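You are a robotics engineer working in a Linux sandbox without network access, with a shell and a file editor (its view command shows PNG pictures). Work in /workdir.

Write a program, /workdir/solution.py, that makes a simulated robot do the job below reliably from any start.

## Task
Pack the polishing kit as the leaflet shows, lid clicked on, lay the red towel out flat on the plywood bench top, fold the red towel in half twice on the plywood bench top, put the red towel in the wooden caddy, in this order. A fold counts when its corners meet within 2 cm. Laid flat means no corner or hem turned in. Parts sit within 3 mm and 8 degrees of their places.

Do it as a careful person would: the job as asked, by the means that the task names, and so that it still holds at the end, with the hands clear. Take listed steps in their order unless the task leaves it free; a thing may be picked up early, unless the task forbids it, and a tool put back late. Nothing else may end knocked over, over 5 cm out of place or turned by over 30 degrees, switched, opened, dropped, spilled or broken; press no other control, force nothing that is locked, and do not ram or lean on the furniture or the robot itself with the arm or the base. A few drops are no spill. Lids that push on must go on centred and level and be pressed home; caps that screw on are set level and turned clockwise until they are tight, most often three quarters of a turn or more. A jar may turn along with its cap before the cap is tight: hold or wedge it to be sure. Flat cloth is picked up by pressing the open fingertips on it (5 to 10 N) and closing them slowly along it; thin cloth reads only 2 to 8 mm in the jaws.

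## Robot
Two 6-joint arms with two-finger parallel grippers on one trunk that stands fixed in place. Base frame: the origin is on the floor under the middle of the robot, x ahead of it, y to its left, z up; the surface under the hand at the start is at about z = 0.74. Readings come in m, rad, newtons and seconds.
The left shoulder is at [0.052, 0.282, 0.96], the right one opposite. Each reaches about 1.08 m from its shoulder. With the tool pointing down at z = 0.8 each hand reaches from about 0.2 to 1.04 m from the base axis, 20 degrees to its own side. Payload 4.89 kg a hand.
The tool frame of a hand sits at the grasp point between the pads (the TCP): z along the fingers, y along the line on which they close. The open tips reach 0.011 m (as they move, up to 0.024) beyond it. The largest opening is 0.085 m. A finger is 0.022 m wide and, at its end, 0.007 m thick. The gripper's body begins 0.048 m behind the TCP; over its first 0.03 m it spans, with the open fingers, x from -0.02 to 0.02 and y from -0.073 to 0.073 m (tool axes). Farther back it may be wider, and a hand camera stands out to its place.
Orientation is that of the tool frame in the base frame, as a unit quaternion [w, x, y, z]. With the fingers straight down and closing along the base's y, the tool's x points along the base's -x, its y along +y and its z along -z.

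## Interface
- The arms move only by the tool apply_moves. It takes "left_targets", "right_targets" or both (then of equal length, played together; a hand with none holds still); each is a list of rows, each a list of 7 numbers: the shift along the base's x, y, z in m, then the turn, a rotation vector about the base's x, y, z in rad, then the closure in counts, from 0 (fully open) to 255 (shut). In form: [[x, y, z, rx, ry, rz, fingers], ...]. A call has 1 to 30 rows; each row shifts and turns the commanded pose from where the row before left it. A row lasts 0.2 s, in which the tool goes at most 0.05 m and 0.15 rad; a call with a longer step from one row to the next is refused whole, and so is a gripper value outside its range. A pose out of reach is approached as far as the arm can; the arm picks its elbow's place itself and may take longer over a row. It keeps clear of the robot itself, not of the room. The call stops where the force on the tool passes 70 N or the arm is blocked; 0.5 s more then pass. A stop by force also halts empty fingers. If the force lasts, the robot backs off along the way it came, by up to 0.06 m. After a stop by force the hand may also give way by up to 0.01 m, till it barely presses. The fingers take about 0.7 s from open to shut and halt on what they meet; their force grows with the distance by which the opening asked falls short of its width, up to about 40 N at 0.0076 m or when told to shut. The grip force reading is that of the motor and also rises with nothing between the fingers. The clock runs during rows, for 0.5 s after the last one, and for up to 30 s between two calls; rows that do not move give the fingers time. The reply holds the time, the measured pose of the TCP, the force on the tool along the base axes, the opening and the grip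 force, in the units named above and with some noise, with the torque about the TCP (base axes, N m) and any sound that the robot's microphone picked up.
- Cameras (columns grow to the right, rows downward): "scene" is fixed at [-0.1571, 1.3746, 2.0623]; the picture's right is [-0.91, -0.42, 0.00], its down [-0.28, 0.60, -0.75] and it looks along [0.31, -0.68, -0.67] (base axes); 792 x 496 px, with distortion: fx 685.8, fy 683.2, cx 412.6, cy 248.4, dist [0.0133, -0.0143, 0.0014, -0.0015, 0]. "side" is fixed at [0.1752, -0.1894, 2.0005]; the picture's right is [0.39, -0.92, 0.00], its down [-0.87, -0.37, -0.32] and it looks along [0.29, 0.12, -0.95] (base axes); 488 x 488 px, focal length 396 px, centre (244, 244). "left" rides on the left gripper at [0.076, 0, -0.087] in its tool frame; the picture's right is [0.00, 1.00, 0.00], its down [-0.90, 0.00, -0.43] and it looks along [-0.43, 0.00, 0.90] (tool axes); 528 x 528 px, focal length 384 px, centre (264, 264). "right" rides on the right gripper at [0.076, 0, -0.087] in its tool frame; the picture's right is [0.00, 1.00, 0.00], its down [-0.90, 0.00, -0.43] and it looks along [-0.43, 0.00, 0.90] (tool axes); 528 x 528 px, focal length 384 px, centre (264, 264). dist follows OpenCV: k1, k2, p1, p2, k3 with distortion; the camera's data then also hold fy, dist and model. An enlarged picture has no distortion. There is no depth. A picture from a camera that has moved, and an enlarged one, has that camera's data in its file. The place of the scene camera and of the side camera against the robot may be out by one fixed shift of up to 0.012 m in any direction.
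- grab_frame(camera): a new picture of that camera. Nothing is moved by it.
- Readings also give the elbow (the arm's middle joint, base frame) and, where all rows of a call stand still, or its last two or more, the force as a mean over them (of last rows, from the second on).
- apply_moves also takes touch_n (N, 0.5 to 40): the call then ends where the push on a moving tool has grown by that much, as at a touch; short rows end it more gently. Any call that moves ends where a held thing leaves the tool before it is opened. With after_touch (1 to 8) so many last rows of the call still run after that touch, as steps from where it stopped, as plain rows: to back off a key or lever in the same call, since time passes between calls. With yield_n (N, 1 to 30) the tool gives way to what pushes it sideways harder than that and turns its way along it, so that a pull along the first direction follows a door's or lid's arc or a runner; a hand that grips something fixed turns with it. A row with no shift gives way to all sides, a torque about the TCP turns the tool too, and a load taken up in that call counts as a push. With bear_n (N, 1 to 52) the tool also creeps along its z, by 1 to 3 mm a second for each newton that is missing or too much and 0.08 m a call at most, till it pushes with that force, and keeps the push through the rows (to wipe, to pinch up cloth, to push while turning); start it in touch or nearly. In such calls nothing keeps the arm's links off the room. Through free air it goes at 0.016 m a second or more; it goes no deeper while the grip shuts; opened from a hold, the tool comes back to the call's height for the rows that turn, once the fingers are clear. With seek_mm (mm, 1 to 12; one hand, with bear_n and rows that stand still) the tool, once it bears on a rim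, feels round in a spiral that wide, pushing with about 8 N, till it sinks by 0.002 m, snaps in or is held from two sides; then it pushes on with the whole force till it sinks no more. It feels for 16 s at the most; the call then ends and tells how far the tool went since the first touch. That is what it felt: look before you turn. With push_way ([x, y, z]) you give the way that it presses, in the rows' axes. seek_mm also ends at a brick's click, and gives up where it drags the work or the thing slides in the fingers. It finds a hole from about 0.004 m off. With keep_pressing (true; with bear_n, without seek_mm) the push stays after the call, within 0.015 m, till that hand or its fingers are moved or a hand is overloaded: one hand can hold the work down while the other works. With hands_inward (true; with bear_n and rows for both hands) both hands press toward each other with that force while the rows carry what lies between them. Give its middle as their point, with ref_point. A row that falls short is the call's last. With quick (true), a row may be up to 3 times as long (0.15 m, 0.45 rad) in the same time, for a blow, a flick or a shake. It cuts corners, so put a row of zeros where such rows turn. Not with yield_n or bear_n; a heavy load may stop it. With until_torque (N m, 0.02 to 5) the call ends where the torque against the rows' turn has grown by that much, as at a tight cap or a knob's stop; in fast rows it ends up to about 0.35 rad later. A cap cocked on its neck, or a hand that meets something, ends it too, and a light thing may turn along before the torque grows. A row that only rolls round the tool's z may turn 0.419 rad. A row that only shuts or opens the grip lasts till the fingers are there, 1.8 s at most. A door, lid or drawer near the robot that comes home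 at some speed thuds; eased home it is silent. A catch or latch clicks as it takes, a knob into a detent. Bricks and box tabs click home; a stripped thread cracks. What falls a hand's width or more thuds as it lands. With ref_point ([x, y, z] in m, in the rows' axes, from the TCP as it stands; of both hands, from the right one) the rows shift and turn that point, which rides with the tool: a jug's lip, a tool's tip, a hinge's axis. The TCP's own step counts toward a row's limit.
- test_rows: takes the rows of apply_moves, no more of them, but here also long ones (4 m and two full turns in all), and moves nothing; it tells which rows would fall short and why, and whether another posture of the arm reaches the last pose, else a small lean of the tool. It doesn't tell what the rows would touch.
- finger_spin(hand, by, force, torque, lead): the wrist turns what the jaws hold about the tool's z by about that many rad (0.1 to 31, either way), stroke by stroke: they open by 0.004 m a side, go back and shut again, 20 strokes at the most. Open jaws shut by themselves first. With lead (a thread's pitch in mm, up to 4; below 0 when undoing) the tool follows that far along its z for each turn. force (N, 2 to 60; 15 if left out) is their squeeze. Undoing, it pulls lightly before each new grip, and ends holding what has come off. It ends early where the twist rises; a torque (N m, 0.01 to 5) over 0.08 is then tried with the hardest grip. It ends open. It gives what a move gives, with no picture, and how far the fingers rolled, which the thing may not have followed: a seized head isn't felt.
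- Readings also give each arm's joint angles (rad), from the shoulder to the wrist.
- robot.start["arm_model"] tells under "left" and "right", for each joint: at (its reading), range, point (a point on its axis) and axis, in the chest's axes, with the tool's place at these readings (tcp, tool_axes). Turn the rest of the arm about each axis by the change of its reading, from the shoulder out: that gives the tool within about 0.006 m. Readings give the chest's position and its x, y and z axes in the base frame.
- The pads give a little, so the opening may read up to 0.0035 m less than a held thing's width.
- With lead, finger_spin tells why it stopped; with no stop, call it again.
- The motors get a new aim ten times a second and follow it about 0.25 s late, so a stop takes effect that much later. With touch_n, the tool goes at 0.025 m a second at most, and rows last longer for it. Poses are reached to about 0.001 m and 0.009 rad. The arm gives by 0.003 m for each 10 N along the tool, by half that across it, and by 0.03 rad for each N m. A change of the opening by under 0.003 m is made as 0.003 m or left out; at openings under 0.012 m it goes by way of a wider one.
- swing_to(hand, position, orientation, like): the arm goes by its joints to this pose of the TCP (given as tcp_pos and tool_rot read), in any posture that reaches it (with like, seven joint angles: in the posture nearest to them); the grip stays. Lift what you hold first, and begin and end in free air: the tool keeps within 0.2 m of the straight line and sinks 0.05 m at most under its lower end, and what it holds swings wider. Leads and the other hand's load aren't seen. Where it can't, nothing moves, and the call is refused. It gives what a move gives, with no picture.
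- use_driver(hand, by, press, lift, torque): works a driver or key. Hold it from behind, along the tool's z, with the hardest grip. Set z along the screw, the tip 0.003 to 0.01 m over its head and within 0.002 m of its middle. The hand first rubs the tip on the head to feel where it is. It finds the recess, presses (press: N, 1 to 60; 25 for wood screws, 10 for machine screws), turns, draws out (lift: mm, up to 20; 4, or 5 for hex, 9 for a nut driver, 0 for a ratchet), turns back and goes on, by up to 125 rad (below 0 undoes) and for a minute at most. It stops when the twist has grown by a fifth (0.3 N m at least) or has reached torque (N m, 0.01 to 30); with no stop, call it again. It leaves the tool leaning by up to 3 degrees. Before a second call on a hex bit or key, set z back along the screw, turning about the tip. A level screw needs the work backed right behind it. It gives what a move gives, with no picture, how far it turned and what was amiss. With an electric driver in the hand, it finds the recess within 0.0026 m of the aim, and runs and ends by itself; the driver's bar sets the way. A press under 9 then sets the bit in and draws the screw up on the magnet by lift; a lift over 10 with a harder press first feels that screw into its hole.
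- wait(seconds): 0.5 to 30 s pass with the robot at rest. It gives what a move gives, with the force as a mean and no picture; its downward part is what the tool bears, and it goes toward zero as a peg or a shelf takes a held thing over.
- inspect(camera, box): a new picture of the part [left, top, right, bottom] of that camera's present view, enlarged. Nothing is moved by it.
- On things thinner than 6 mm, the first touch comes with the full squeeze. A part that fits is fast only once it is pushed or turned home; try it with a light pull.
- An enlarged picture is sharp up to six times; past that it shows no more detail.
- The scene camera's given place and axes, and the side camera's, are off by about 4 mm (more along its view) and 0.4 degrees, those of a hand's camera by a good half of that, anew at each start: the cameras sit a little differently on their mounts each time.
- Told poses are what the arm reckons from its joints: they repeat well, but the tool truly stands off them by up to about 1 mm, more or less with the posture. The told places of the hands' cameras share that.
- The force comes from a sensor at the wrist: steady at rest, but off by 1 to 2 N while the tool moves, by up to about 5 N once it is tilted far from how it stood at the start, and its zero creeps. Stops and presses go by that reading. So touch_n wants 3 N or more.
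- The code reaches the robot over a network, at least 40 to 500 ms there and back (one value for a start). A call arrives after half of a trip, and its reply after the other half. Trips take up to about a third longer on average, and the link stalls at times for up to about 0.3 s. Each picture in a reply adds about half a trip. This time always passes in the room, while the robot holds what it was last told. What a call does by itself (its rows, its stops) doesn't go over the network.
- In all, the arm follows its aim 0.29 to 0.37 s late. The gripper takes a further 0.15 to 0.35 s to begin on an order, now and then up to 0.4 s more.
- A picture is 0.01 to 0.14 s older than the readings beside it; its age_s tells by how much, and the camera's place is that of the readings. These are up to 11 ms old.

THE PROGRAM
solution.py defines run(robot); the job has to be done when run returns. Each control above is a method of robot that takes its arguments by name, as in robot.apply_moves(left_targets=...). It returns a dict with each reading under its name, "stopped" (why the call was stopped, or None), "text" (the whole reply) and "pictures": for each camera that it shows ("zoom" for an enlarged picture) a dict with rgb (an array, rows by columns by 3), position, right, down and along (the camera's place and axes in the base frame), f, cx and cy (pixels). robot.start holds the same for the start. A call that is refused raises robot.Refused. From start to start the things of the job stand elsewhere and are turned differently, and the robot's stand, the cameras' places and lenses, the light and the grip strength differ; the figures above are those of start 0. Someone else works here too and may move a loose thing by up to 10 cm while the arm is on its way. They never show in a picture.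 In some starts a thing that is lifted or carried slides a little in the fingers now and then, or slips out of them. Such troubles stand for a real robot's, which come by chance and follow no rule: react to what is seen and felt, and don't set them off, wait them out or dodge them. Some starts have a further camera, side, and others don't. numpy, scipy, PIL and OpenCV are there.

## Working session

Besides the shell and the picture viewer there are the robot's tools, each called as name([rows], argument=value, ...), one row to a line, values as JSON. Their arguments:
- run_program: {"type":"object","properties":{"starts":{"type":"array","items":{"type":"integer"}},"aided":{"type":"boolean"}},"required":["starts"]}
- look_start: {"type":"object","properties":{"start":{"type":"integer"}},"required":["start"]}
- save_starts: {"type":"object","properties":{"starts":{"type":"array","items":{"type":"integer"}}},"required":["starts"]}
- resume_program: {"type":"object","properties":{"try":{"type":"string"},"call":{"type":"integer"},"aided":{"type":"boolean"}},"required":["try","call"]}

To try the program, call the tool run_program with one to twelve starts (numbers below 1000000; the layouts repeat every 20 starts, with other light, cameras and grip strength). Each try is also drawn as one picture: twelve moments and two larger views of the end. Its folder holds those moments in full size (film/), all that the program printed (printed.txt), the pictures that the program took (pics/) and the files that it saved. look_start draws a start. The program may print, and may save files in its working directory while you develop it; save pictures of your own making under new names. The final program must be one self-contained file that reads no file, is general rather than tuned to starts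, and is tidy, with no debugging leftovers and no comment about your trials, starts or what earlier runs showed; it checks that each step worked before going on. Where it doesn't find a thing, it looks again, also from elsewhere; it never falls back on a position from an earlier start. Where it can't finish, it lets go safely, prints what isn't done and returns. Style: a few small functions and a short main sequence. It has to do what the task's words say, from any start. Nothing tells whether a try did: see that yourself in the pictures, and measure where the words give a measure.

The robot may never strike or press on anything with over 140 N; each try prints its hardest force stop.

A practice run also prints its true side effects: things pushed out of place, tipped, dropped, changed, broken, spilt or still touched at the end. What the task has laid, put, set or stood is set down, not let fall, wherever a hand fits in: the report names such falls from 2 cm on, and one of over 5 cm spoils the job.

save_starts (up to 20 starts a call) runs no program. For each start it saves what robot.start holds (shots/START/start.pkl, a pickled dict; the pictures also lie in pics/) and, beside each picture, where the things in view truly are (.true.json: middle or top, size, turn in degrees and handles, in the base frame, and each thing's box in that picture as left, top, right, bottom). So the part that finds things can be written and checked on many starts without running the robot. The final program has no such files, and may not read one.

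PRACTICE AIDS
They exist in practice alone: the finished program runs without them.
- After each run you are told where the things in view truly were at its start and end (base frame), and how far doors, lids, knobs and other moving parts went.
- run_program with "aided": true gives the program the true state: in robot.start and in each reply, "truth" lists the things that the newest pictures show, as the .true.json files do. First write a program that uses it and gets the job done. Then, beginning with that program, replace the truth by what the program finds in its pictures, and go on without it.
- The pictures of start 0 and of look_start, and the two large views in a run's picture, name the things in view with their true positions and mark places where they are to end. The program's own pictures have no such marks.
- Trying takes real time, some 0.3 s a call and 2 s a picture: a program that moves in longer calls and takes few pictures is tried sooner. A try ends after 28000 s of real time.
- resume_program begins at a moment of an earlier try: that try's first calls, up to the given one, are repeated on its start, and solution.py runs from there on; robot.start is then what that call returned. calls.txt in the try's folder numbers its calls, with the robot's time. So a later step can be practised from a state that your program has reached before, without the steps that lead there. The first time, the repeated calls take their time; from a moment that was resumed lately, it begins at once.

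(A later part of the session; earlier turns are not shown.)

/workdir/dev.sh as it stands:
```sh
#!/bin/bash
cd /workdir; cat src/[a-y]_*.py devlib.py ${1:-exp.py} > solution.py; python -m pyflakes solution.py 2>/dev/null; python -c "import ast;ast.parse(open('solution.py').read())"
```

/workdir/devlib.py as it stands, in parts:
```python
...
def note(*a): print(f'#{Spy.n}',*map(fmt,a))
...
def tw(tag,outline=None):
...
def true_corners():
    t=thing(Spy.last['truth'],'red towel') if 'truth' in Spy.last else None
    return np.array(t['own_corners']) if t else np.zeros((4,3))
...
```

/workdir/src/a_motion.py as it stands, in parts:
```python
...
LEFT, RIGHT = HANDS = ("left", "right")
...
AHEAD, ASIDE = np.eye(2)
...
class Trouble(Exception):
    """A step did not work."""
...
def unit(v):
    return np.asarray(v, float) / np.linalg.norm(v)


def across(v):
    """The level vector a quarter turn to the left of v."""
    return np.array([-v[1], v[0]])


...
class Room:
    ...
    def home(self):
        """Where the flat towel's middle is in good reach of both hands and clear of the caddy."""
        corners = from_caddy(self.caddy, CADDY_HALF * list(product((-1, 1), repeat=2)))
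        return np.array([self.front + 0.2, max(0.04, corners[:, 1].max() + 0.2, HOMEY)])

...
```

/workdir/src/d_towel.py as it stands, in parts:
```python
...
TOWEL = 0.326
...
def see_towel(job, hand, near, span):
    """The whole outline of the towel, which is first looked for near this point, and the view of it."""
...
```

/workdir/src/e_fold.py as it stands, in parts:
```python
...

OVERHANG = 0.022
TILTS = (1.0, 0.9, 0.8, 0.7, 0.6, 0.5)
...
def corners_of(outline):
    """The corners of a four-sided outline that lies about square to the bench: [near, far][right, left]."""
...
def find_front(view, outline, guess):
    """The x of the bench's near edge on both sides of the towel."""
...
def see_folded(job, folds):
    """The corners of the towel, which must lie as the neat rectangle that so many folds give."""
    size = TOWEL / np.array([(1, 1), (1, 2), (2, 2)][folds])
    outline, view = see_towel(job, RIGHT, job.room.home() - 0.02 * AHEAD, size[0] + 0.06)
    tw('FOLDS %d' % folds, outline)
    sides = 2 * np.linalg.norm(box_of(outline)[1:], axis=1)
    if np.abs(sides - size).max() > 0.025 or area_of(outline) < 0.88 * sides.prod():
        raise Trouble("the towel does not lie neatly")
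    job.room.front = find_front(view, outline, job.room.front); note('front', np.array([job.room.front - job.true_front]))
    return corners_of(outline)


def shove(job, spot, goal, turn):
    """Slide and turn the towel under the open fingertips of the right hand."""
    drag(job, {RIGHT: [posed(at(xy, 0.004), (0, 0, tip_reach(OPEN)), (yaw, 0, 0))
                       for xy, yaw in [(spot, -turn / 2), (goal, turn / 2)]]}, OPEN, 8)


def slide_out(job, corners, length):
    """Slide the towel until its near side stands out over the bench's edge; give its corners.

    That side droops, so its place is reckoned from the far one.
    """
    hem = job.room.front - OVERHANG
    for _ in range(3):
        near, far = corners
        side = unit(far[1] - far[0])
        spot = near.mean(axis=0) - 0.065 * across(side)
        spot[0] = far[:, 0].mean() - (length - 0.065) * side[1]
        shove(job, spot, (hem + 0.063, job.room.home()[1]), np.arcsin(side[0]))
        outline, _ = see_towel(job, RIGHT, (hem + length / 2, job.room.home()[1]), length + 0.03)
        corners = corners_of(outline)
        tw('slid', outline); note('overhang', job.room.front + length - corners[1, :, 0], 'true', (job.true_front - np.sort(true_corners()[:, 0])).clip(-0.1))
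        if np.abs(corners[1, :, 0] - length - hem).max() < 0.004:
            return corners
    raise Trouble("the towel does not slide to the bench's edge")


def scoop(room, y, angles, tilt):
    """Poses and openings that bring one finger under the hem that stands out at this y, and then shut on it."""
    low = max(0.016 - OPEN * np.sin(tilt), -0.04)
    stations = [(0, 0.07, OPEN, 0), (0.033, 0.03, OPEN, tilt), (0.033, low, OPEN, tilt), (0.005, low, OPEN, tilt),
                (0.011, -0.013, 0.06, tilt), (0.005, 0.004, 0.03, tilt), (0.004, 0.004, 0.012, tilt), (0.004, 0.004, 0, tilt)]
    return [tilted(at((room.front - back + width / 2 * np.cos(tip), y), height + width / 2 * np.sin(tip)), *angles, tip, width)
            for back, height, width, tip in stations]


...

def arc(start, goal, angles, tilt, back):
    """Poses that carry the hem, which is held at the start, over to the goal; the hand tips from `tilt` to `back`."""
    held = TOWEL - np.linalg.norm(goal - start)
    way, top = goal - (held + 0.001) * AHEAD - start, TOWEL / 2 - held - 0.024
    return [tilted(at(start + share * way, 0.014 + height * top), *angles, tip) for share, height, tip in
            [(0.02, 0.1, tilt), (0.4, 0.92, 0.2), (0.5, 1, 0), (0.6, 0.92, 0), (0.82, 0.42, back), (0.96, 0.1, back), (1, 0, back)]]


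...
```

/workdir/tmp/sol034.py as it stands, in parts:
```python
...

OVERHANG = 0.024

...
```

```bash
cd /workdir; cat runs/046_start1/printed.txt | cut -c1-220; echo; cat runs/046_start0/printed.txt | cut -c1-220
```

```text
#56 ! apply_moves stopped in row 12 (right hand): the force on the tool changed by as much as was asked; the commanded pose now lies on the row's line, as far along as the tool got ['heard: snap']
#80 inhand brush 0.270 [ 4.  -0.2  0. ] true [-0.3  0.6 -0.6] [72.]
#139 spread open 0.680 top 25 box 439x216 fill 0.731 area 0.654 GAP 80 [[-40, -70]]
#155 spread open 0.580 top 30 box 390x203 fill 0.747 area 0.559 GAP 76 [[-38, -66]]
#166 spread open 0.670 top 28 box 443x209 fill 0.733 area 0.641 GAP 76 [[-47, -60]]
#182 spread open 0.420 top 31 box 400x205 fill 0.498 area 0.385 diag 230 443
#191 spread open 0.960 top 15 box 324x323 fill 0.930 area 0.922 diag 464 451
#200 spread open 0.990 top 5 box 324x323 fill 0.964 area 0.950 diag 462 462
#203 FOLDS 0 open 0.990 top 5 box 324x323 fill 0.961 area 0.946 diag 462 462
#203 front [0.5]
#212 slid open 0.990 top 5 box 331x327 fill 0.937 area 0.957 diag 463 461
#212 overhang [17.6 17.4] true [  15.   13. -100. -100.]
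#221 slid open 0.990 top 5 box 329x326 fill 0.942 area 0.954 diag 462 461
#221 overhang [20.6 22.4] true [  18.   17. -100. -100.]
#228 fold -0.300 0.700 (0, 0)
    shut w 1.8 2.1 x [-11  -9 308 313] y [-23 301 -28 299] z [18 14  1  3] far moved [[-5, -3], [0, -1]]
    down w 1.8 1.8 x [ 5  1 26 21] y [-23 301 -23 302] z [28 27  1  4] far moved [[5, -2], [0, -2]]
#247 FOLDS 1 open 0.510 top 14 box 329x160 fill 0.958 area 0.477 GAP 9 [[-4, 0], [-9, 0]]
#247 front [0.5]
#252 ! apply_moves stopped in row 3 (right hand): the held thing left the tool; the commanded pose is now the measured one []
#255 FOLDS 1 open 0.510 top 14 box 328x163 fill 0.948 area 0.478 GAP 9 [[-1, -3], [0, -9]]
#255 front [1.]
#262 slid open 0.510 top 14 box 333x162 fill 0.948 area 0.484 GAP 10 [[-1, -4], [-2, -10]]
#262 overhang [21.6 19.5] true [  16.   14. -100. -100.]
#268 fold -0.300 0.700 (-0.3, -0.3)
    shut w 7.3 3.5 x [-15 -11 303 305] y [129 133 125 128] z [21 14  3  1] far moved [[-10, 0], [-9, -1]]
Trying again: the hem does not lie flat between the fingers
#284 FOLDS 1 open 0.500 top 13 box 330x161 fill 0.944 area 0.474 GAP 8 [[-1, -3], [-4, -7]]
#284 front [-1.]
#291 slid open 0.500 top 14 box 328x161 fill 0.947 area 0.473 GAP 8 [[-1, -3], [-4, -8]]
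#291 overhang [29.3 25.8] true [  22.   18. -100. -100.]
#298 slid open 0.500 top 14 box 328x161 fill 0.948 area 0.474 GAP 8 [[-1, -3], [-3, -8]]
#298 overhang [29.9 26.2] true [  22.   19. -100. -100.]
#305 slid open 0.500 top 14 box 328x161 fill 0.948 area 0.474 GAP 7 [[-1, -3], [-3, -7]]
#305 overhang [29.5 25.9] true [  22.   19. -100. -100.]
Trying again: the towel does not slide to the bench's edge
#310 FOLDS 1 open 0.500 top 14 box 327x161 fill 0.951 area 0.472 GAP 7 [[-1, -3], [-3, -7]]
#310 front [0.]
#317 slid open 0.500 top 14 box 327x161 fill 0.950 area 0.474 GAP 8 [[-1, -3], [-3, -8]]
#317 overhang [30.5 26.6] true [  22.   19. -100. -100.]
#324 slid open 0.500 top 14 box 328x162 fill 0.946 area 0.475 GAP 7 [[-1, -3], [-3, -7]]
#324 overhang [30.8 26.7] true [  22.   19. -100. -100.]
#331 slid open 0.500 top 14 box 328x162 fill 0.947 area 0.475 GAP 7 [[-1, -3], [-3, -7]]
#331 overhang [30.6 26.9] true [  22.   19. -100. -100.]
Stopped: the towel does not slide to the bench's edge. Not done: fold it again; put it in the caddy

#47 ! apply_moves stopped in row 12 (right hand): the force on the tool changed by as much as was asked; the commanded pose now lies on the row's line, as far along as the tool got ['heard: snap']
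#71 inhand brush 0.269 [-1.6 -0.5  0. ] true [ 2.7  0.2 -0.5] [72.]
Trying again: the brush has slid in the fingers
#73 aside -0.000 [ 0.67 -0.11  0.79  1.2  -0.    0.  ]
#94 inhand brush 0.284 [-3.4 -0.9  0. ] true [ 1.3  0.5 -0.2] [73.]
#148 down wax stick 0.012
#149 ! apply_moves stopped in row 2 (right hand): it sank and bears again, or is held from two sides; the commanded pose is now the measured one []
#149 seek wax stick [-0.2 -0.9  0.2]
#159 spread open 0.680 top 25 box 437x214 fill 0.731 area 0.647 GAP 80 [[-38, -71]]
#175 spread open 0.410 top 31 box 414x200 fill 0.467 area 0.365 diag 225 442
#184 spread open 0.880 top 35 box 323x317 fill 0.853 area 0.827 diag 464 412
#193 spread open 0.990 top 4 box 324x321 fill 0.965 area 0.948 diag 460 466
#196 FOLDS 0 open 0.990 top 4 box 328x324 fill 0.961 area 0.964 diag 460 466
#196 front [1.]
#203 slid open 1.000 top 4 box 329x326 fill 0.956 area 0.970 diag 459 465
#203 overhang [19.  17.7] true [  17.   17. -100. -100.]
#210 slid open 0.980 top 5 box 330x325 fill 0.948 area 0.959 diag 458 463
#210 overhang [22.3 22.8] true [  20.   19. -100. -100.]
#218 fold -0.300 0.700 (0.3, 0)
    shut w 1.6 2.0 x [-13 -14 307 306] y [-24 298 -22 307] z [20 22  1  1] far moved [[-2, 0], [-2, 1]]
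    down w 1.6 2.0 x [ 5  5 21 19] y [-24 299 -22 306] z [29 32  1  1] far moved [[0, 0], [-1, 0]]
#237 FOLDS 1 open 0.500 top 11 box 329x162 fill 0.959 area 0.483 GAP 7 [[1, -3], [5, -6]]
#237 front [0.5]
#244 FOLDS 1 open 0.510 top 11 box 327x163 fill 0.955 area 0.480 GAP 7 [[4, 2], [6, 4]]
#244 front [1.]
#251 slid open 0.510 top 8 box 329x166 fill 0.938 area 0.486 GAP 6 [[3, 2], [4, 5]]
#251 overhang [20.2 20. ] true [  23.   19. -100. -100.]
#259 fold -0.300 0.600 (-0.3, -0.3)
#264 ! apply_moves stopped in row 5 (right hand): the held thing left the tool; the commanded pose is now the measured one []
    shut w 2.8 2.4 x [-12 -10 303 306] y [136 141 142 143] z [22 21  1  3] far moved [[-4, 0], [-4, -1]]
    down w 2.4 2.4 x [ 6  6 10 14] y [136 141 140 141] z [33 29  1  3] far moved [[-4, 1], [-3, 0]]
#279 FOLDS 2 open 0.250 top 19 box 170x166 fill 0.949 area 0.253 GAP 14 [[14, 2], [3, 1], [14, -1]]
#279 front [-29.]
#285 ! apply_moves stopped in row 3 (right hand): the held thing left the tool; the commanded pose is now the measured one []
#288 FOLDS 2 open 0.270 top 20 box 169x167 fill 0.957 area 0.255 GAP 14 [[-14, -2], [-3, -1], [-13, 1]]
#288 front [-59.]
#295 slid open 0.140 top 21 box 169x78 fill 0.960 area 0.120 GAP 10 [[-4, 2], [5, 1], [6, 2]]
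#295 overhang [36.4 34.5] true [12.  8.  3.  2.]
#302 slid open 0.140 top 22 box 169x78 fill 0.950 area 0.119 GAP 10 [[-4, 3], [4, 2], [6, 2]]
#302 overhang [36.6 35.8] true [11.  7.  3.  1.]
#309 slid open 0.140 top 22 box 170x77 fill 0.961 area 0.118 GAP 10 [[-4, 3], [4, 1], [6, 2]]
#309 overhang [37.4 35.5] true [11.  7.  3.  1.]
Trying again: the towel does not slide to the bench's edge
#312 FOLDS 2 open 0.140 top 22 box 170x70 fill 0.960 area 0.108 GAP 10 [[-4, 3], [4, 1], [6, 2]]
Trying again: the towel does not lie neatly
#315 FOLDS 2 open 0.140 top 22 box 170x70 fill 0.953 area 0.108 GAP 10 [[-4, 3], [4, 1], [6, 2]]
Stopped: the towel does not lie neatly. Not done: put it in the caddy
```

```bash
cd /workdir; for r in runs/04[3456]_*; do echo == $r; grep -E "overhang|fold -|fold 0|shut|down w|FOLDS [12]|TRAY|hang " $r/printed.txt | sed -e 's/open.*GAP/GAP/' | cut -c1-150; done | awk '!(/FOLDS/ && prev ~ /FOLDS/) {print} {prev=$0}' | head -230
```

```text
== runs/043_start12
== runs/043_start13
#64 overhang [24.6 15.5]
#71 overhang [25.   8.4]
#78 overhang [14.5  4.5]
#85 overhang [7.9 4.8]
#96 overhang [5.8 6. ]
#103 overhang [5.4 5.5]
#110 overhang [5.  6.5]
#117 overhang [4.5 6.9]
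#126 overhang [5.2 7.8]
#133 overhang [4.4 5.3]
== runs/043_start29
#59 overhang [17.3 21.4]
    shut 1.0 w 2.0 8.8 x [-20.  -4. 320. 304.] y [-11.  19.  -6.   4.] z [19.  8.  1.  2.] 5
    shut 1.0 w 1.6 3.2 x [-24.  -5. 321. 304.] y [-13.  17.  -7.   3.] z [8. 8. 1. 2.] 5
#107 overhang [19.7 22.3]
    shut 1.0 w 85.3 4.0 x [ -2.  -9. -20.  -4.] y [-19. -69. -65. -74.] z [ 9. 16.  3.  1.] 7
    hang w 85.3 3.6 x [  1.  32. -31. -18.] y [-21. -63. -58. -73.] z [257. 257. 262. 251.] 251
      hang [[4, -27, 194], [41, -64, 195], [-25, -67, 198], [-9, -81, 188]]
== runs/043_start32
#81 overhang [22.5 15.5]
#88 overhang [23.4 15.2]
#95 overhang [23.4 15.2]
#102 overhang [23.7 13.9]
    shut 0.6 w 2.4 4.0 x [-12.  -6. 289. 290.] y [-1. 19. 15. 23.] z [-37.  12.   1.   2.] 4
#137 overhang [20.6 20.6]
    shut 0.7 w 85.2 3.2 x [125.  -0. -19. -21.] y [ 56. -68. -56. -63.] z [15. 21. 13. 15.] 7
    hang w 85.2 3.2 x [ 22.  14. -37.  10.] y [ 48. -67. -34. -64.] z [ 28. 257. 265. 268.] 250
      hang [[2, 64, 199], [-70, -27, 1], [33, 43, 202], [13, 62, 210]]
== runs/043_start33
== runs/043_start5
#59 overhang [19.4 20.7]
    shut 1.0 w 2.8 2.8 x [ -6. -15. 316. 308.] y [24. 12. -4.  5.] z [ 8. 15.  1.  2.] 5
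#91 overhang [23.4 19.3]
    shut 1.0 w 85.2 4.4 x [ -7. -20. -21. -13.] y [-63. -54. -55. -64.] z [15. 13.  3.  4.] 6
    hang w 85.2 4.0 x [ 18.   6. -18.  -4.] y [-60. -54. -52. -64.] z [260. 273. 266. 262.] 252
      hang [[53, 0, 212], [62, 6, 198], [53, -21, 202], [65, -8, 199]]
== runs/043_start6
#59 overhang [21.3 17. ]
    shut 1.0 w 2.5 3.7 x [-10.  -8. 312. 318.] y [ 9. 18.  4.  1.] z [12. 11.  1.  2.] 6
#95 overhang [21.9 19.3]
    shut 1.0 w 85.3 4.3 x [-12. -13.  -2.  -8.] y [-63. -68. -67. -63.] z [ 8.  4. -3.  3.] 5
    hang w 85.3 4.0 x [ 16.  -2. -12.  -4.] y [-62. -69. -85. -64.] z [262. 265.  36. 259.] 253
      hang [[62, -28, 199], [62, -4, 199], [122, 8, 22], [58, -28, 194]]
== runs/043_start9
#59 overhang [22.4 18.8]
    shut 1.0 w 2.3 2.3 x [-14. -18. 310. 308.] y [18. 20.  9. 15.] z [14. 18.  1.  2.] 6
#95 overhang [21.1 17.2]
    shut 1.0 w 85.3 3.9 x [-14. -20. -20. -19.] y [-63. -64. -59. -65.] z [14. 10.  5.  6.] 6
    hang w 85.3 3.9 x [ 11.   8. -15.   1.] y [-62. -63. -56. -65.] z [267. 272. 268. 268.] 252
      hang [[15, -69, 208], [18, -67, 203], [-7, -65, 204], [10, -71, 204]]
== runs/044_start0
== runs/045_start29
#59 overhang [19.  14.4] true [ 0.02  0.02 -0.31 -0.31]
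#66 overhang [23.1 19.4] true [ 0.02  0.02 -0.3  -0.31]
#69 fold 0 1.000 (0, 0)
    shut w 2.0 2.0 x [-14 -13 309 313] y [-26 298 -27 301] z [12 13  1  1] far moved [[-1, -1], [0, -1]]
    down w 1.6 1.6 x [ 2  5 29 30] y [-25 297 -25 303] z [30 29  1  2] far moved [[2, -1], [0, -1]]
#99 overhang [16.8 17.3] true [ 0.02  0.01 -0.31 -0.31]
#106 overhang [19.5 20.9] true [ 0.02  0.02 -0.31 -0.31]
#109 fold -0.300 0.900 (-0.1, -0.5)
    shut w 2.4 2.4 x [-11 -13 309 309] y [131 137 125 129] z [14 15  3  1] far moved [[-3, -3], [-3, -2]]
    down w 2.4 2.7 x [ 4  4 28 27] y [132 138 134 138] z [27 31  3  1] far moved [[3, -3], [2, -2]]
#142 overhang [21.7 24.3] true [23. 22. 19. 19.]
    shut w 84.8 4.0 x [-22 -22 -14 -14] y [-64 -61 -66 -60] z [ 3  6 18 16] far moved [[1, 1], [1, 0]]
    hang 1.0 w 84.8 4.0 x [12 13 48 25] y [-62 -61 -15 -53] z [265 268 238 263] far moved [[182, 52], [159, 7]]
      hang [[32, -56, 199], [23, -64, 205], [21, -67, 201], [51, -20, 176]]
#163 TRAY GAP 17 [[-1, 2], [8, 5], [16, -1]]
== runs/045_start5
#50 overhang [12.2 17.3] true [ 0.02  0.01 -0.31 -0.32]
#57 overhang [18.3 22.6] true [ 0.02  0.02 -0.3  -0.31]
#60 fold 0 1.000 (0, 0)
    shut w 2.0 1.6 x [-10 -13 315 310] y [-24 303 -19 307] z [10 13  1  1] far moved [[0, 0], [0, 1]]
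    down w 2.0 1.6 x [ 0 -7 26 22] y [-24 296 -24 302] z [26 31  1  1] far moved [[1, 0], [2, 0]]
#90 overhang [18.2 18. ] true [ 0.02  0.01 -0.31 -0.31]
#97 overhang [21.8 20.7] true [ 0.02  0.02 -0.31 -0.31]
#100 fold 0 1.000 (-0.3, -0.3)
    shut w 2.8 2.8 x [-11 -13 312 311] y [135 140 119 131] z [13 13  3  1] far moved [[-1, -1], [0, -1]]
    down w 2.8 2.8 x [ 3  2 34 32] y [140 145 135 147] z [26 31  4  1] far moved [[4, 1], [4, 1]]
#131 overhang [23.6 26.6] true [23. 22. 22. 20.]
#138 overhang [22.  23.9] true [24. 22. 21. 21.]
    shut w 85.2 4.4 x [-22 -23 -17 -17] y [-65 -53 -61 -58] z [4 6 9 7] far moved [[-1, 0], [-1, 0]]
    hang 1.0 w 85.2 4.0 x [-40 -17 -10 -13] y [-50 -51 -60 -56] z [264 272 266 267] far moved [[126, 0], [123, 1]]
      hang [[53, -18, 205], [48, -26, 210], [47, -44, 202], [58, -13, 204]]
#159 TRAY GAP 18 [[-12, -2], [-7, 9], [-3, 14]]
== runs/045_start6
#59 overhang [17.4 16.4] true [ 0.02  0.02 -0.31 -0.31]
#66 overhang [20.8 21.1] true [ 0.02  0.02 -0.31 -0.31]
#69 fold 0 1.000 (0, 0)
    shut w 1.9 1.9 x [-13 -14 311 310] y [-22 302 -23 306] z [13 13  1  1] far moved [[0, -1], [-1, 1]]
    down w 1.5 1.9 x [ 0  0 28 24] y [-22 298 -22 306] z [30 29  1  1] far moved [[3, 0], [-1, 1]]
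#99 overhang [18.3 18. ] true [ 0.02  0.01 -0.31 -0.31]
#102 fold -0.300 0.900 (-0.1, -0.5)
    shut w 2.5 2.8 x [-11  -7 313 312] y [139 139 130 134] z [13 11  2  1] far moved [[-2, 1], [-2, 2]]
    down w 2.5 2.5 x [ 4  3 24 22] y [141 141 142 145] z [26 19  2  1] far moved [[-1, 4], [-2, 4]]
#135 overhang [22.6 23. ] true [23. 22. 20. 17.]
    shut w 85.3 4.0 x [-22 -23 -13 -11] y [-64 -61 -63 -63] z [ 2  3 13  6] far moved [[2, 0], [1, 0]]
    hang 1.0 w 85.3 4.0 x [-15 -13  10  -5] y [-65 -62 -63 -64] z [268 272 266 260] far moved [[145, 1], [127, 0]]
      hang [[60, -18, 194], [58, -24, 206], [61, -28, 204], [63, 5, 204]]
#156 TRAY GAP 15 [[-4, -3], [-4, 12], [-4, 12]]
== runs/045_start9
#63 overhang [17.8 16.4] true [ 0.02  0.02 -0.31 -0.31]
#70 overhang [19.9 21.2] true [ 0.02  0.02 -0.3  -0.3 ]
#73 fold 0 1.000 (0, 0)
    shut w 2.1 1.6 x [-12 -15 311 310] y [-22 301 -20 308] z [12 15  1  1] far moved [[0, 0], [0, 0]]
    down w 1.6 1.6 x [ 0 -1 23 28] y [-21 299 -22 306] z [28 31  1  1] far moved [[0, 0], [6, 0]]
#103 overhang [18.5 16.8] true [ 0.02  0.02 -0.3  -0.31]
#110 overhang [19.3 19.7] true [ 0.02  0.02 -0.3  -0.3 ]
#113 fold -0.300 0.900 (-0.1, -0.5)
    shut w 2.3 3.6 x [-12 -16 309 306] y [137 139 132 139] z [15 16  2  1] far moved [[-2, 0], [-2, 0]]
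    down w 2.3 3.1 x [ 5  6 26 23] y [141 143 135 143] z [26 32  2  1] far moved [[3, -1], [3, 0]]
#146 overhang [21.8 23. ] true [26. 24. 23. 22.]
    shut w 85.3 3.9 x [-23 -23 -22 -25] y [-66 -63 -64 -57] z [13 10  1  4] far moved [[-6, 2], [-8, 1]]
    hang 1.0 w 85.3 3.9 x [-10 -12 -17 -15] y [-65 -62 -63 -56] z [273 271 267 272] far moved [[119, 2], [122, 1]]
      hang [[3, -69, 209], [-1, -65, 210], [-1, -72, 203], [5, -73, 210]]
#167 TRAY GAP 11 [[5, -5], [4, -5], [8, -8]]
== runs/046_start0
#148 down wax stick 0.012
#203 overhang [19.  17.7] true [  17.   17. -100. -100.]
#210 overhang [22.3 22.8] true [  20.   19. -100. -100.]
#218 fold -0.300 0.700 (0.3, 0)
    shut w 1.6 2.0 x [-13 -14 307 306] y [-24 298 -22 307] z [20 22  1  1] far moved [[-2, 0], [-2, 1]]
    down w 1.6 2.0 x [ 5  5 21 19] y [-24 299 -22 306] z [29 32  1  1] far moved [[0, 0], [-1, 0]]
#237 FOLDS 1 GAP 7 [[1, -3], [5, -6]]
#251 overhang [20.2 20. ] true [  23.   19. -100. -100.]
#259 fold -0.300 0.600 (-0.3, -0.3)
    shut w 2.8 2.4 x [-12 -10 303 306] y [136 141 142 143] z [22 21  1  3] far moved [[-4, 0], [-4, -1]]
    down w 2.4 2.4 x [ 6  6 10 14] y [136 141 140 141] z [33 29  1  3] far moved [[-4, 1], [-3, 0]]
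#279 FOLDS 2 GAP 14 [[14, 2], [3, 1], [14, -1]]
#295 overhang [36.4 34.5] true [12.  8.  3.  2.]
#302 overhang [36.6 35.8] true [11.  7.  3.  1.]
#309 overhang [37.4 35.5] true [11.  7.  3.  1.]
#312 FOLDS 2 GAP 10 [[-4, 3], [4, 1], [6, 2]]
== runs/046_start1
#212 overhang [17.6 17.4] true [  15.   13. -100. -100.]
#221 overhang [20.6 22.4] true [  18.   17. -100. -100.]
#228 fold -0.300 0.700 (0, 0)
    shut w 1.8 2.1 x [-11  -9 308 313] y [-23 301 -28 299] z [18 14  1  3] far moved [[-5, -3], [0, -1]]
    down w 1.8 1.8 x [ 5  1 26 21] y [-23 301 -23 302] z [28 27  1  4] far moved [[5, -2], [0, -2]]
#247 FOLDS 1 GAP 9 [[-4, 0], [-9, 0]]
#262 overhang [21.6 19.5] true [  16.   14. -100. -100.]
#268 fold -0.300 0.700 (-0.3, -0.3)
    shut w 7.3 3.5 x [-15 -11 303 305] y [129 133 125 128] z [21 14  3  1] far moved [[-10, 0], [-9, -1]]
#284 FOLDS 1 GAP 8 [[-1, -3], [-4, -7]]
#291 overhang [29.3 25.8] true [  22.   18. -100. -100.]
#298 overhang [29.9 26.2] true [  22.   19. -100. -100.]
#305 overhang [29.5 25.9] true [  22.   19. -100. -100.]
#310 FOLDS 1 GAP 7 [[-1, -3], [-3, -7]]
#317 overhang [30.5 26.6] true [  22.   19. -100. -100.]
#324 overhang [30.8 26.7] true [  22.   19. -100. -100.]
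#331 overhang [30.6 26.9] true [  22.   19. -100. -100.]
== runs/046_start10
#125 down wax stick 0.011
#184 overhang [17.3 17.2] true [  12.   10. -100. -100.]
#191 overhang [22.5 21.4] true [  16.   15. -100. -100.]
#199 fold -0.300 0.700 (0.3, 0)
    shut w 2.0 1.7 x [-11 -10 312 305] y [-27 296 -20 306] z [15 18  1  5] far moved [[0, 0], [-2, 1]]
    down w 2.0 1.7 x [ 6  5 23 23] y [-27 297 -24 302] z [27 28  1  5] far moved [[0, 0], [5, 1]]
#218 FOLDS 1 GAP 8 [[-7, -4], [0, -6]]
#232 overhang [19.6 17.1] true [  17.   11. -100. -100.]
#239 overhang [23.7 22.9] true [  23.   17. -100. -100.]
#247 fold -0.300 0.600 (-0.3, -0.3)
    shut w 3.3 2.6 x [-14 -11 304 300] y [131 130 128 135] z [25 23  2  1] far moved [[-5, -4], [-4, -3]]
    down w 2.6 2.6 x [ 7  6 21 16] y [131 130 130 137] z [36 30  3  1] far moved [[-3, -3], [-3, -2]]
#267 FOLDS 2 GAP 9 [[5, -6], [8, -5], [8, -1]]
#282 overhang [34.4 30.3] true [10.  5.  2. -1.]
#289 overhang [38.6 31.2] true [10.  6.  2. -0.]
#296 overhang [41.1 32.8] true [12.  7.  3.  1.]
#301 FOLDS 2 GAP 13 [[-4, -6], [-9, -7], [2, -13]]
== runs/046_start7
#204 overhang [16.9 18.9] true [  19.   15. -100. -100.]
#211 overhang [21.9 23. ] true [  19.   18. -100. -100.]
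#214 fold -0.300 0.900 (0, 0)
    shut w 2.0 2.0 x [-13 -13 309 309] y [-23 299 -21 308] z [15 17  1  1] far moved [[0, -1], [0, 0]]
    down w 2.0 2.0 x [ 5  3 20 22] y [-22 300 -23 305] z [30 31  1  1] far moved [[0, -1], [2, -1]]
#233 FOLDS 1 GAP 5 [[2, -1], [-1, -5]]
#247 overhang [19.4 18.4] true [  20.   16. -100. -100.]
#248 fold -0.300 1.000 (-0.3, -0.3)
    shut w 2.4 3.2 x [ -8  -9 313 315] y [138 135 132 133] z [11 10  1  4] far moved [[0, 0], [0, 0]]
    down w 2.4 2.4 x [ 4  4 18 19] y [138 136 141 143] z [22 26  1  4] far moved [[1, 2], [0, 3]]
#267 FOLDS 2 GAP 5 [[1, 2], [-2, -2], [-4, -1]]
#282 overhang [23.6 20.9] true [12.  7.  2. -3.]
    shut w 85.2 0.0 x [53 58 68 63] y [-64 -64 -66 -65] z [-77 -80 -81 -82] far moved [[0, 0], [0, 0]]
#303 FOLDS 2 GAP 15 [[5, -1], [-5, 1], [-10, 1]]
```

```bash
cd /workdir; python - <<'E'
import re
p='src/e_fold.py'; s=open(p).read()
s=s.replace("""    job.room.front = find_front(view, outline, job.room.front); note('front', np.array([job.room.front - job.true_front]))
""","""    if not folds:
        job.room.front = find_front(view, outline, job.room.front); note('front', np.array([job.room.front - job.true_front]))
""")
old=s[s.index("def slide_out"):s.index("def scoop")]
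new='''def slide_out(job, corners, length):
    """Slide the towel until its near side stands out over the bench's edge; give its corners.

    That side droops, so its place is reckoned from the far one. The cloth is always drawn, never pushed.
    """
    goal = np.array([job.room.front - OVERHANG + length, job.room.home()[1]])
    for _ in range(4):
        near, far = corners
        if np.abs(far[:, 0] - goal[0]).max() < 0.005 and abs(far[:, 1].mean() - goal[1]) < 0.015:
            return corners
        side = unit(far[1] - far[0])
        inward = far[:, 0].mean() > goal[0]
        back = length - 0.065 if inward else 0.06
        shove(job, far.mean(axis=0) + back * across(side), goal - (back + 0.003 * inward) * AHEAD, np.arcsin(side[0]))
        outline, _ = see_towel(job, RIGHT, goal - length / 2 * AHEAD, length + 0.03)
        corners = corners_of(outline)
        tw('slid', outline); note('overhang', job.room.front + length - corners[1, :, 0], 'true', (job.true_front - np.sort(true_corners()[:, 0])).clip(-0.1))
    raise Trouble("the towel does not slide to the bench's edge")


'''
s=s.replace(old,new)
s=s.replace("OVERHANG = 0.022","OVERHANG = 0.024")
s=s.replace('''def arc(start, goal, angles, tilt, back):
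    """Poses that carry the hem, which is held at the start, over to the goal; the hand tips from `tilt` to `back`."""
    held = TOWEL - np.linalg.norm(goal - start)
    way, top = goal - (held + 0.001) * AHEAD - start, TOWEL / 2 - held - 0.024
''','''def arc(start, goal, angles, tilt, back):
    """Poses that carry the hem, which is held at the start, over to the goal; the hand tips from `tilt` to `back`."""
    held = TOWEL - np.linalg.norm(goal - start)
    drawn = 0.015 * (1 - tilt)              # a steep hand draws the cloth in as it shuts
    way, top = goal - (held + drawn - 0.003) * AHEAD - start, TOWEL / 2 - held - 0.024
''')
open(p,'w').write(s)
E
grep -n "across(side)" src/e_fold.py; ./dev.sh
```

```text
67:        shove(job, far.mean(axis=0) + back * across(side), goal - (back + 0.003 * inward) * AHEAD, np.arcsin(side[0]))
```

```bash
cd /workdir; sed -i 's/OVERHANG = 0.024/OVERHANG = 0.026/; s/(back + 0.003 \* inward)/(back + 0.002 * inward)/' src/e_fold.py; ./dev.sh
```

```text
(no output)
```

run_program(starts=[3,4,15,18], aided=true)

```text
start 3: the program ran to its end; ended at 574 s after 275 calls; force stops 0; side effects: none; picture: runs/047_start3/film.png
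truly, at the start (base frame, m): wooden caddy middle [0.713, -0.333, 0.755], turned 12.0 degrees; wax tin middle [0.852, -0.061, 0.755], turned -25.0 degrees; round waxing brush middle [0.646, -0.088, 0.776], turned -176.0 degrees; phial of polish middle [0.817, 0.087, 0.776], turned -41.0 degrees; carnauba stick middle [0.542, -0.001, 0.765], turned 26.0 degrees; tin lid middle [0.728, -0.029, 0.745], turned 57.0 degrees; red towel middle [0.667, 0.217, 0.744], its own corners [[0.629, 0.185, 0.742], [0.538, 0.026, 0.741], [0.664, 0.259, 0.742], [0.807, 0.401, 0.741]], 68% lying open; plywood bench top top [0.84, 0.015, 0.74], turned -90.0 degrees; wooden caddy top [0.721, -0.369, 0.745], turned 12.0 degrees; leaflet middle [1.055, -0.151, 0.873], turned -94.0 degrees
truly, at the end (base frame, m): wooden caddy middle [0.713, -0.333, 0.755], turned 12.0 degrees; wax tin middle [0.614, -0.239, 0.767], turned -25.0 degrees; round waxing brush middle [0.675, -0.226, 0.788], turned -175.0 degrees; phial of polish middle [0.729, -0.214, 0.788], turned -30.0 degrees; carnauba stick middle [0.776, -0.204, 0.777], turned 26.0 degrees; tin lid middle [0.614, -0.239, 0.78], turned 60.0 degrees; red towel middle [0.712, -0.383, 0.749], its own corners [[0.643, -0.47, 0.749], [0.643, -0.468, 0.747], [0.649, -0.475, 0.746], [0.651, -0.475, 0.753]], 26% lying open; plywood bench top top [0.84, 0.015, 0.74], turned -90.0 degrees; wooden caddy top [0.72, -0.369, 0.745], turned 12.0 degrees
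#50 inhand tin lid 0.792 [ 0.7  0.8 -0. ] true [-2.4  0.2 -0.1] [11.]
#52 ! apply_moves None ['heard: snap']
#75 inhand brush 0.284 [ 3.4  0.8 -0. ] true [-0.1  0.1 -0.8] [72.]
#135 spread open 0.680 top 25 box 440x217 fill 0.731 area 0.658 GAP 81 [[-35, -74]]
#151 spread open 0.420 top 30 box 400x202 fill 0.504 area 0.384 diag 232 443
#161 spread open 0.960 top 16 box 330x321 fill 0.922 area 0.920 diag 464 446
#170 spread open 0.990 top 5 box 325x324 fill 0.970 area 0.961 diag 461 464
#173 FOLDS 0 open 0.990 top 5 box 323x321 fill 0.965 area 0.948 diag 461 464
#173 front [0.5]
#180 slid open 0.990 top 4 box 327x325 fill 0.950 area 0.951 diag 461 463
#180 overhang [24.1 21.9] true [  20.   18. -100. -100.]
#183 fold -0.300 0.900 (0, 0)
    shut w 2.0 2.0 x [-14 -12 308 312] y [-26 300 -28 298] z [14 14  1  1] far moved [[-1, -1], [0, -1]]
    down w 1.7 2.0 x [ 7  8 32 25] y [-26 300 -21 305] z [28 29  1  2] far moved [[10, -1], [0, -1]]
#202 FOLDS 1 open 0.510 top 15 box 331x159 fill 0.955 area 0.474 GAP 10 [[-10, -4], [-4, -4]]
#209 FOLDS 1 open 0.510 top 14 box 329x161 fill 0.956 area 0.479 GAP 9 [[4, -9], [3, -5]]
#216 slid open 0.510 top 14 box 332x161 fill 0.950 area 0.481 GAP 10 [[4, -10], [3, -4]]
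#216 overhang [26.2 22.3] true [  21.   18. -100. -100.]
#217 fold -0.300 1.000 (-0.3, -0.3)
    shut w 2.8 2.5 x [-15 -17 310 306] y [134 140 119 129] z [15 15  2  1] far moved [[-1, -1], [-1, -1]]
    down w 2.8 2.8 x [13 13 27 23] y [134 139 132 141] z [29 33  3  1] far moved [[0, 1], [0, 0]]
#236 FOLDS 2 open 0.260 top 38 box 168x165 fill 0.918 area 0.241 GAP 10 [[4, -9], [8, -6], [8, -2]]
#244 FOLDS 2 open 0.260 top 39 box 165x165 fill 0.943 area 0.244 GAP 10 [[-4, 10], [-8, 7], [-7, 3]]
#251 slid open 0.260 top 39 box 168x166 fill 0.913 area 0.242 GAP 9 [[3, 3], [6, -6], [-2, -4]]
#251 overhang [28.4 27.6] true [30. 28. 25. 22.]
#255 stow 0.009 [-0.98 -0.21] [1.78 0.2  0.  ]
    shut w 84.8 4.5 x [-26 -28 -22 -25] y [-65 -60 -66 -57] z [15 13  3  6] far moved [[-3, 1], [-3, 1]]
    hang 1.0 w 84.8 3.9 x [-11 -13 -22 -17] y [-64 -59 -63 -55] z [276 278 267 274] far moved [[115, 5], [123, 4]]
      hang [[-2, -65, 215], [-6, -62, 211], [-9, -71, 204], [2, -70, 213]]
#274 TRAY open 0.260 top 32 box 168x166 fill 0.944 area 0.250 GAP 10 [[-6, 7], [-6, 5], [2, 0]]
#274 [ -92.4 -116.1]

start 4: the program ran to its end; ended at 769 s after 359 calls; force stops 0; side effects: none; picture: runs/047_start4/film.png
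truly, at the start (base frame, m): wooden caddy middle [0.716, -0.373, 0.755], turned -19.0 degrees; wax tin middle [0.83, 0.026, 0.755], turned 1.0 degrees; round waxing brush middle [0.836, -0.128, 0.776], turned 125.0 degrees; phial of polish middle [0.553, -0.057, 0.776], turned 73.0 degrees; carnauba stick middle [0.531, -0.13, 0.765], turned -7.0 degrees; tin lid middle [0.749, -0.126, 0.745], turned -69.0 degrees; red towel middle [0.682, 0.221, 0.744], its own corners [[0.639, 0.197, 0.742], [0.52, 0.057, 0.741], [0.687, 0.263, 0.742], [0.854, 0.376, 0.741]], 68% lying open; plywood bench top top [0.84, 0.015, 0.74], turned -90.0 degrees; wooden caddy top [0.704, -0.408, 0.745], turned -19.0 degrees
truly, at the end (base frame, m): wooden caddy middle [0.716, -0.373, 0.755], turned -19.0 degrees; wax tin middle [0.68, -0.242, 0.767], turned 0.0 degrees; round waxing brush middle [0.739, -0.262, 0.788], turned 126.0 degrees; phial of polish middle [0.791, -0.28, 0.788], turned 62.0 degrees; carnauba stick middle [0.836, -0.295, 0.777], turned -19.0 degrees; tin lid middle [0.68, -0.242, 0.779], turned -70.0 degrees; red towel middle [0.718, -0.425, 0.75], its own corners [[0.822, -0.383, 0.749], [0.823, -0.379, 0.748], [0.819, -0.388, 0.746], [0.819, -0.384, 0.753]], 26% lying open; plywood bench top top [0.84, 0.015, 0.74], turned -90.0 degrees; wooden caddy top [0.704, -0.408, 0.745], turned -19.0 degrees
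in the fingers
#115 aside 0.000 [ 0.74 -0.11  0.79  0.   -0.    0.  ]
#137 inhand brush 0.363 [ 5.9  0.3 -0. ] true [ 3.4  0.9 -0.3] [72.]
Trying again: the brush has slid in the fingers
#139 aside -0.000 [ 0.74 -0.11  0.79  0.   -0.    0.  ]
#159 inhand brush 0.347 [4.5 0.5 0. ] true [ 1.5  0.5 -0.3] [73.]
#181 inhand phial 0.615 [ 0.6  0.6 -0. ] true [2.5 1.2 0. ] [72.]
#220 spread open 0.680 top 25 box 437x216 fill 0.731 area 0.650 GAP 81 [[-48, -66]]
#236 spread open 0.410 top 31 box 400x194 fill 0.501 area 0.368 diag 224 444
#246 spread open 0.930 top 24 box 325x321 fill 0.893 area 0.880 diag 466 432
#255 spread open 0.990 top 3 box 325x322 fill 0.960 area 0.951 diag 460 466
#258 FOLDS 0 open 0.990 top 3 box 328x327 fill 0.958 area 0.967 diag 460 466
#258 front [2.5]
#265 slid open 0.970 top 5 box 331x322 fill 0.947 area 0.951 diag 455 463
#265 overhang [22.4 25.9] true [  19.   19. -100. -100.]
#268 fold -0.300 0.900 (0, 0)
    shut w 1.8 1.8 x [-18 -20 305 304] y [-21 299 -19 309] z [18 20  1  2] far moved [[-1, 0], [0, 0]]
    down w 1.8 1.8 x [ 6  1 14 13] y [-21 298 -22 305] z [35 37  1  3] far moved [[-1, 0], [0, -1]]
#287 FOLDS 1 open 0.510 top 14 box 331x163 fill 0.943 area 0.479 GAP 9 [[9, -1], [7, -6]]
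#294 FOLDS 1 open 0.500 top 14 box 332x165 fill 0.932 area 0.484 GAP 9 [[2, 9], [6, 6]]
#301 slid open 0.500 top 15 box 331x166 fill 0.922 area 0.481 GAP 9 [[2, 9], [2, 6]]
#301 overhang [25.7 21.6] true [  19.   17. -100. -100.]
#302 fold -0.300 1.000 (-0.3, -0.3)
    shut w 2.8 2.4 x [-17 -14 306 307] y [140 145 122 131] z [15 15  1  2] far moved [[0, 0], [-1, 0]]
    down w 2.4 2.4 x [12 11 21 23] y [139 144 137 146] z [33 27  1  3] far moved [[1, 1], [1, 1]]
#321 FOLDS 2 open 0.260 top 21 box 169x168 fill 0.953 area 0.256 GAP 11 [[1, 9], [9, 7], [10, 3]]
#329 FOLDS 2 open 0.260 top 20 box 170x168 fill 0.956 area 0.258 GAP 11 [[-2, -9], [-10, -6], [-10, -2]]
#336 slid open 0.260 top 20 box 171x163 fill 0.931 area 0.245 GAP 11 [[9, 7], [7, -2], [-2, 4]]
#336 overhang [30.2 28.7] true [31. 29. 22. 20.]
#340 stow 0.000 [ 0.95 -0.31] [1.26 0.3  0.  ]
    shut w 84.7 3.8 x [-32 -30 -26 -24] y [-61 -60 -64 -55] z [15 22  4  2] far moved [[-5, 3], [-5, 3]]
    hang 1.0 w 84.7 3.8 x [11 13 -2 -5] y [-63 -60 -67 -58] z [282 283 273 268] far moved [[138, 0], [133, 0]]
      hang [[12, 53, 219], [14, 58, 209], [15, 51, 205], [6, 51, 220]]
#358 TRAY open 0.260 top 30 box 172x170 fill 0.934 area 0.258 GAP 9 [[4, 9], [3, 5], [0, 4]]
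#358 [-100.  -108.8]

start 15: the program ran to its end; ended at 660 s after 297 calls; force stops 0; side effects: none; picture: runs/047_start15/film.png
truly, at the start (base frame, m): wooden caddy middle [0.723, -0.358, 0.755], turned -103.0 degrees; wax tin middle [0.846, -0.157, 0.755], turned 164.0 degrees; round waxing brush middle [0.76, -0.032, 0.776], turned 125.0 degrees; phial of polish middle [0.642, -0.089, 0.776], turned 41.0 degrees; carnauba stick middle [0.584, -0.157, 0.765], turned 52.0 degrees; tin lid middle [0.749, -0.114, 0.745], turned -14.0 degrees; red towel middle [0.735, 0.186, 0.744], its own corners [[0.7, 0.151, 0.742], [0.624, -0.017, 0.741], [0.728, 0.227, 0.742], [0.857, 0.381, 0.741]], 68% lying open; plywood bench top top [0.84, -0.035, 0.74], turned -90.0 degrees; wooden caddy top [0.687, -0.35, 0.745], turned -103.0 degrees
truly, at the end (base frame, m): wooden caddy middle [0.724, -0.358, 0.755], turned -103.0 degrees; wax tin middle [0.851, -0.308, 0.767], turned 165.0 degrees; round waxing brush middle [0.836, -0.37, 0.788], turned -167.0 degrees; phial of polish middle [0.824, -0.423, 0.788], turned 98.0 degrees; carnauba stick middle [0.813, -0.47, 0.777], turned -17.0 degrees; tin lid middle [0.851, -0.308, 0.779], turned -106.0 degrees; red towel middle [0.679, -0.355, 0.75], its own corners [[0.729, -0.454, 0.749], [0.735, -0.455, 0.748], [0.734, -0.449, 0.746], [0.725, -0.454, 0.751]], 26% lying open; plywood bench top top [0.84, -0.035, 0.74], turned -90.0 degrees; wooden caddy top [0.688, -0.349, 0.745], turned -103.0 degrees
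stick 0.012
#131 ! apply_moves stopped in row 2 (right hand): it sank and bears again, or is held from two sides; the commanded pose is now the measured one []
#131 seek wax stick [-0.1 -1.2  0.6]
#141 spread open 0.680 top 25 box 437x215 fill 0.732 area 0.649 GAP 80 [[-28, -76]]
#157 spread open 0.420 top 31 box 398x204 fill 0.494 area 0.379 diag 231 441
#166 spread open 0.820 top 29 box 326x321 fill 0.783 area 0.771 diag 463 391
#175 spread open 0.960 top 21 box 323x322 fill 0.934 area 0.919 diag 451 462
#184 spread open 0.980 top 15 box 327x321 fill 0.942 area 0.934 diag 465 453
#193 spread open 1.000 top 10 box 325x323 fill 0.964 area 0.958 diag 459 464
#196 FOLDS 0 open 1.000 top 10 box 329x325 fill 0.962 area 0.971 diag 459 464
#196 front [0.5]
#203 slid open 0.990 top 5 box 329x325 fill 0.950 area 0.958 diag 456 465
#203 overhang [23.6 22.8] true [  21.   19. -100. -100.]
#206 fold -0.300 0.900 (0, 0)
    shut w 1.7 1.9 x [-15 -17 308 306] y [-21 298 -20 309] z [17 18  1  1] far moved [[0, 0], [-2, 1]]
    down w 1.7 1.9 x [ 6  9 22 19] y [-21 298 -20 309] z [30 34  1  1] far moved [[2, 0], [-1, 1]]
#225 FOLDS 1 open 0.510 top 14 box 331x164 fill 0.945 area 0.484 GAP 12 [[1, -3], [7, -10]]
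#232 FOLDS 1 open 0.510 top 14 box 330x165 fill 0.940 area 0.485 GAP 11 [[3, 1], [10, 6]]
#239 slid open 0.500 top 9 box 327x167 fill 0.933 area 0.480 GAP 6 [[4, 1], [-2, 6]]
#239 overhang [24.9 24.1] true [  19.   17. -100. -100.]
#240 fold -0.300 1.000 (-0.3, -0.3)
    shut w 2.9 3.1 x [-20 -13 303 307] y [136 142 135 136] z [18 15  1  3] far moved [[-1, 0], [-1, 0]]
    down w 2.4 2.4 x [ 8  6 16 20] y [137 143 144 146] z [37 27  1  3] far moved [[-1, 1], [-1, 2]]
#259 FOLDS 2 open 0.260 top 23 box 171x164 fill 0.954 area 0.253 GAP 13 [[4, 2], [8, 0], [13, -5]]
#267 FOLDS 2 open 0.260 top 23 box 170x168 fill 0.948 area 0.256 GAP 13 [[-3, -1], [-8, 1], [-12, 6]]
#274 slid open 0.250 top 23 box 171x162 fill 0.924 area 0.244 GAP 12 [[4, 2], [-8, 7], [-4, 2]]
#274 overhang [28.  27.7] true [30. 26. 22. 18.]
#278 stow 0.012 [-0.24 -0.97] [-0.24 -0.    0.  ]
    shut w 85.2 4.1 x [-26 -29 -22 -18] y [-64 -60 -66 -65] z [11 16  3  1] far moved [[-3, 2], [-3, 1]]
    hang 1.0 w 85.2 4.1 x [-12  -6 -20 -20] y [-62 -59 -63 -62] z [274 279 269 263] far moved [[118, 5], [114, 4]]
      hang [[52, -32, 210], [41, -49, 202], [42, -49, 198], [55, -19, 218]]
#296 TRAY open 0.260 top 24 box 173x169 fill 0.945 area 0.261 GAP 10 [[1, -6], [-5, -5], [-9, -5]]
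#296 [ -88.9 -113. ]

start 18: the program ran to its end; ended at 576 s after 280 calls; force stops 0; side effects: none; picture: runs/047_start18/film.png
truly, at the start (base frame, m): wooden caddy middle [0.805, -0.442, 0.755], turned 3.0 degrees; wax tin middle [0.924, -0.166, 0.755], turned 14.0 degrees; round waxing brush middle [0.576, 0.003, 0.777], turned 155.0 degrees; phial of polish middle [0.798, -0.087, 0.776], turned -38.0 degrees; carnauba stick middle [0.703, -0.176, 0.765], turned 173.0 degrees; tin lid middle [0.823, -0.211, 0.745], turned -101.0 degrees; red towel middle [0.753, 0.157, 0.744], its own corners [[0.71, 0.135, 0.742], [0.585, -0.003, 0.741], [0.759, 0.199, 0.742], [0.929, 0.307, 0.741]], 67% lying open; plywood bench top top [0.89, -0.085, 0.74], turned -90.0 degrees; wooden caddy top [0.808, -0.479, 0.745], turned 3.0 degrees; leaflet middle [1.079, -0.296, 0.873], turned -87.0 degrees
truly, at the end (base frame, m): wooden caddy middle [0.805, -0.441, 0.755], turned 3.0 degrees; wax tin middle [0.722, -0.334, 0.767], turned 15.0 degrees; round waxing brush middle [0.785, -0.33, 0.788], turned 155.0 degrees; phial of polish middle [0.839, -0.327, 0.788], turned -38.0 degrees; carnauba stick middle [0.887, -0.324, 0.777], turned 173.0 degrees; tin lid middle [0.722, -0.334, 0.779], turned -76.0 degrees; red towel middle [0.802, -0.496, 0.749], its own corners [[0.765, -0.591, 0.772], [0.773, -0.591, 0.77], [0.775, -0.591, 0.762], [0.763, -0.59, 0.772]], 26% lying open; plywood bench top top [0.89, -0.085, 0.74], turned -90.0 degrees; wooden caddy top [0.807, -0.478, 0.745], turned 3.0 degrees
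y_moves None ['heard: snap']
#78 down brush 0.010
#79 ! apply_moves stopped in row 2 (right hand): it sank and bears again, or is held from two sides; the commanded pose is now the measured one []
#79 seek brush [ 0.3 -0.6 -0.7]
#134 spread open 0.680 top 25 box 441x219 fill 0.728 area 0.664 GAP 78 [[-48, -62]]
#146 spread open 0.420 top 31 box 405x200 fill 0.504 area 0.385 diag 226 445
#155 spread open 0.890 top 29 box 325x324 fill 0.871 area 0.869 diag 459 426
#164 spread open 1.000 top 5 box 326x325 fill 0.969 area 0.972 diag 460 464
#167 FOLDS 0 open 1.000 top 5 box 323x323 fill 0.971 area 0.956 diag 460 464
#167 front [1.5]
#174 slid open 0.990 top 4 box 328x325 fill 0.952 area 0.955 diag 459 461
#174 overhang [25.2 20.3] true [  20.   17. -100. -100.]
#181 slid open 0.970 top 4 box 326x319 fill 0.951 area 0.936 diag 458 456
#181 overhang [29.5 25.4] true [  19.   16. -100. -100.]
#182 fold -0.300 1.000 (0, 0)
    shut w 1.5 1.5 x [-23 -18 301 307] y [-22 296 -31 297] z [18 16  1  1] far moved [[0, 0], [-1, 1]]
    down w 1.5 1.5 x [ 8 13 23 28] y [-22 298 -23 304] z [37 34  1  1] far moved [[2, 0], [0, 0]]
#201 FOLDS 1 open 0.510 top 14 box 328x162 fill 0.950 area 0.478 GAP 7 [[2, -3], [5, -6]]
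#208 FOLDS 1 open 0.510 top 14 box 326x164 fill 0.952 area 0.479 GAP 7 [[4, 2], [6, 5]]
#215 slid open 0.510 top 8 box 326x164 fill 0.944 area 0.478 GAP 5 [[3, 2], [2, 5]]
#215 overhang [26.3 23.8] true [  21.   19. -100. -100.]
#216 fold -0.300 1.000 (-0.3, -0.3)
    shut w 2.7 3.2 x [-20 -17 303 306] y [136 141 133 135] z [16 16  1  3] far moved [[-2, 2], [-2, 2]]
    down w 2.4 3.2 x [11 10 18 21] y [135 140 140 142] z [37 31  1  3] far moved [[-2, 2], [-2, 2]]
#235 FOLDS 2 open 0.270 top 21 box 169x164 fill 0.953 area 0.249 GAP 12 [[3, 2], [11, 0], [12, -4]]
#243 FOLDS 2 open 0.260 top 21 box 168x167 fill 0.956 area 0.254 GAP 13 [[-3, -1], [-11, 1], [-13, 4]]
#250 slid open 0.260 top 21 box 170x161 fill 0.941 area 0.244 GAP 13 [[8, -3], [11, -1], [-2, 3]]
#250 overhang [30.5 29. ] true [32. 30. 22. 19.]
#260 stow 0.008 [-0.87 -0.49] [2.08 0.2  0.  ]
    shut w 85.2 4.1 x [-30 -32 -24 -21] y [-65 -61 -67 -65] z [17 20  5  3] far moved [[-4, 2], [-4, 2]]
    hang 1.0 w 85.2 4.1 x [  6   8 -44 -45] y [-65 -62 -45 -44] z [281 283 262 258] far moved [[95, 24], [91, 23]]
      hang [[37, -59, 219], [-19, -62, 199], [-20, -62, 195], [38, -55, 221]]
#279 TRAY open 0.260 top 32 box 170x169 fill 0.941 area 0.256 GAP 12 [[-2, 0], [-10, 0], [-12, 1]]
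#279 [85.6 34.2]
```

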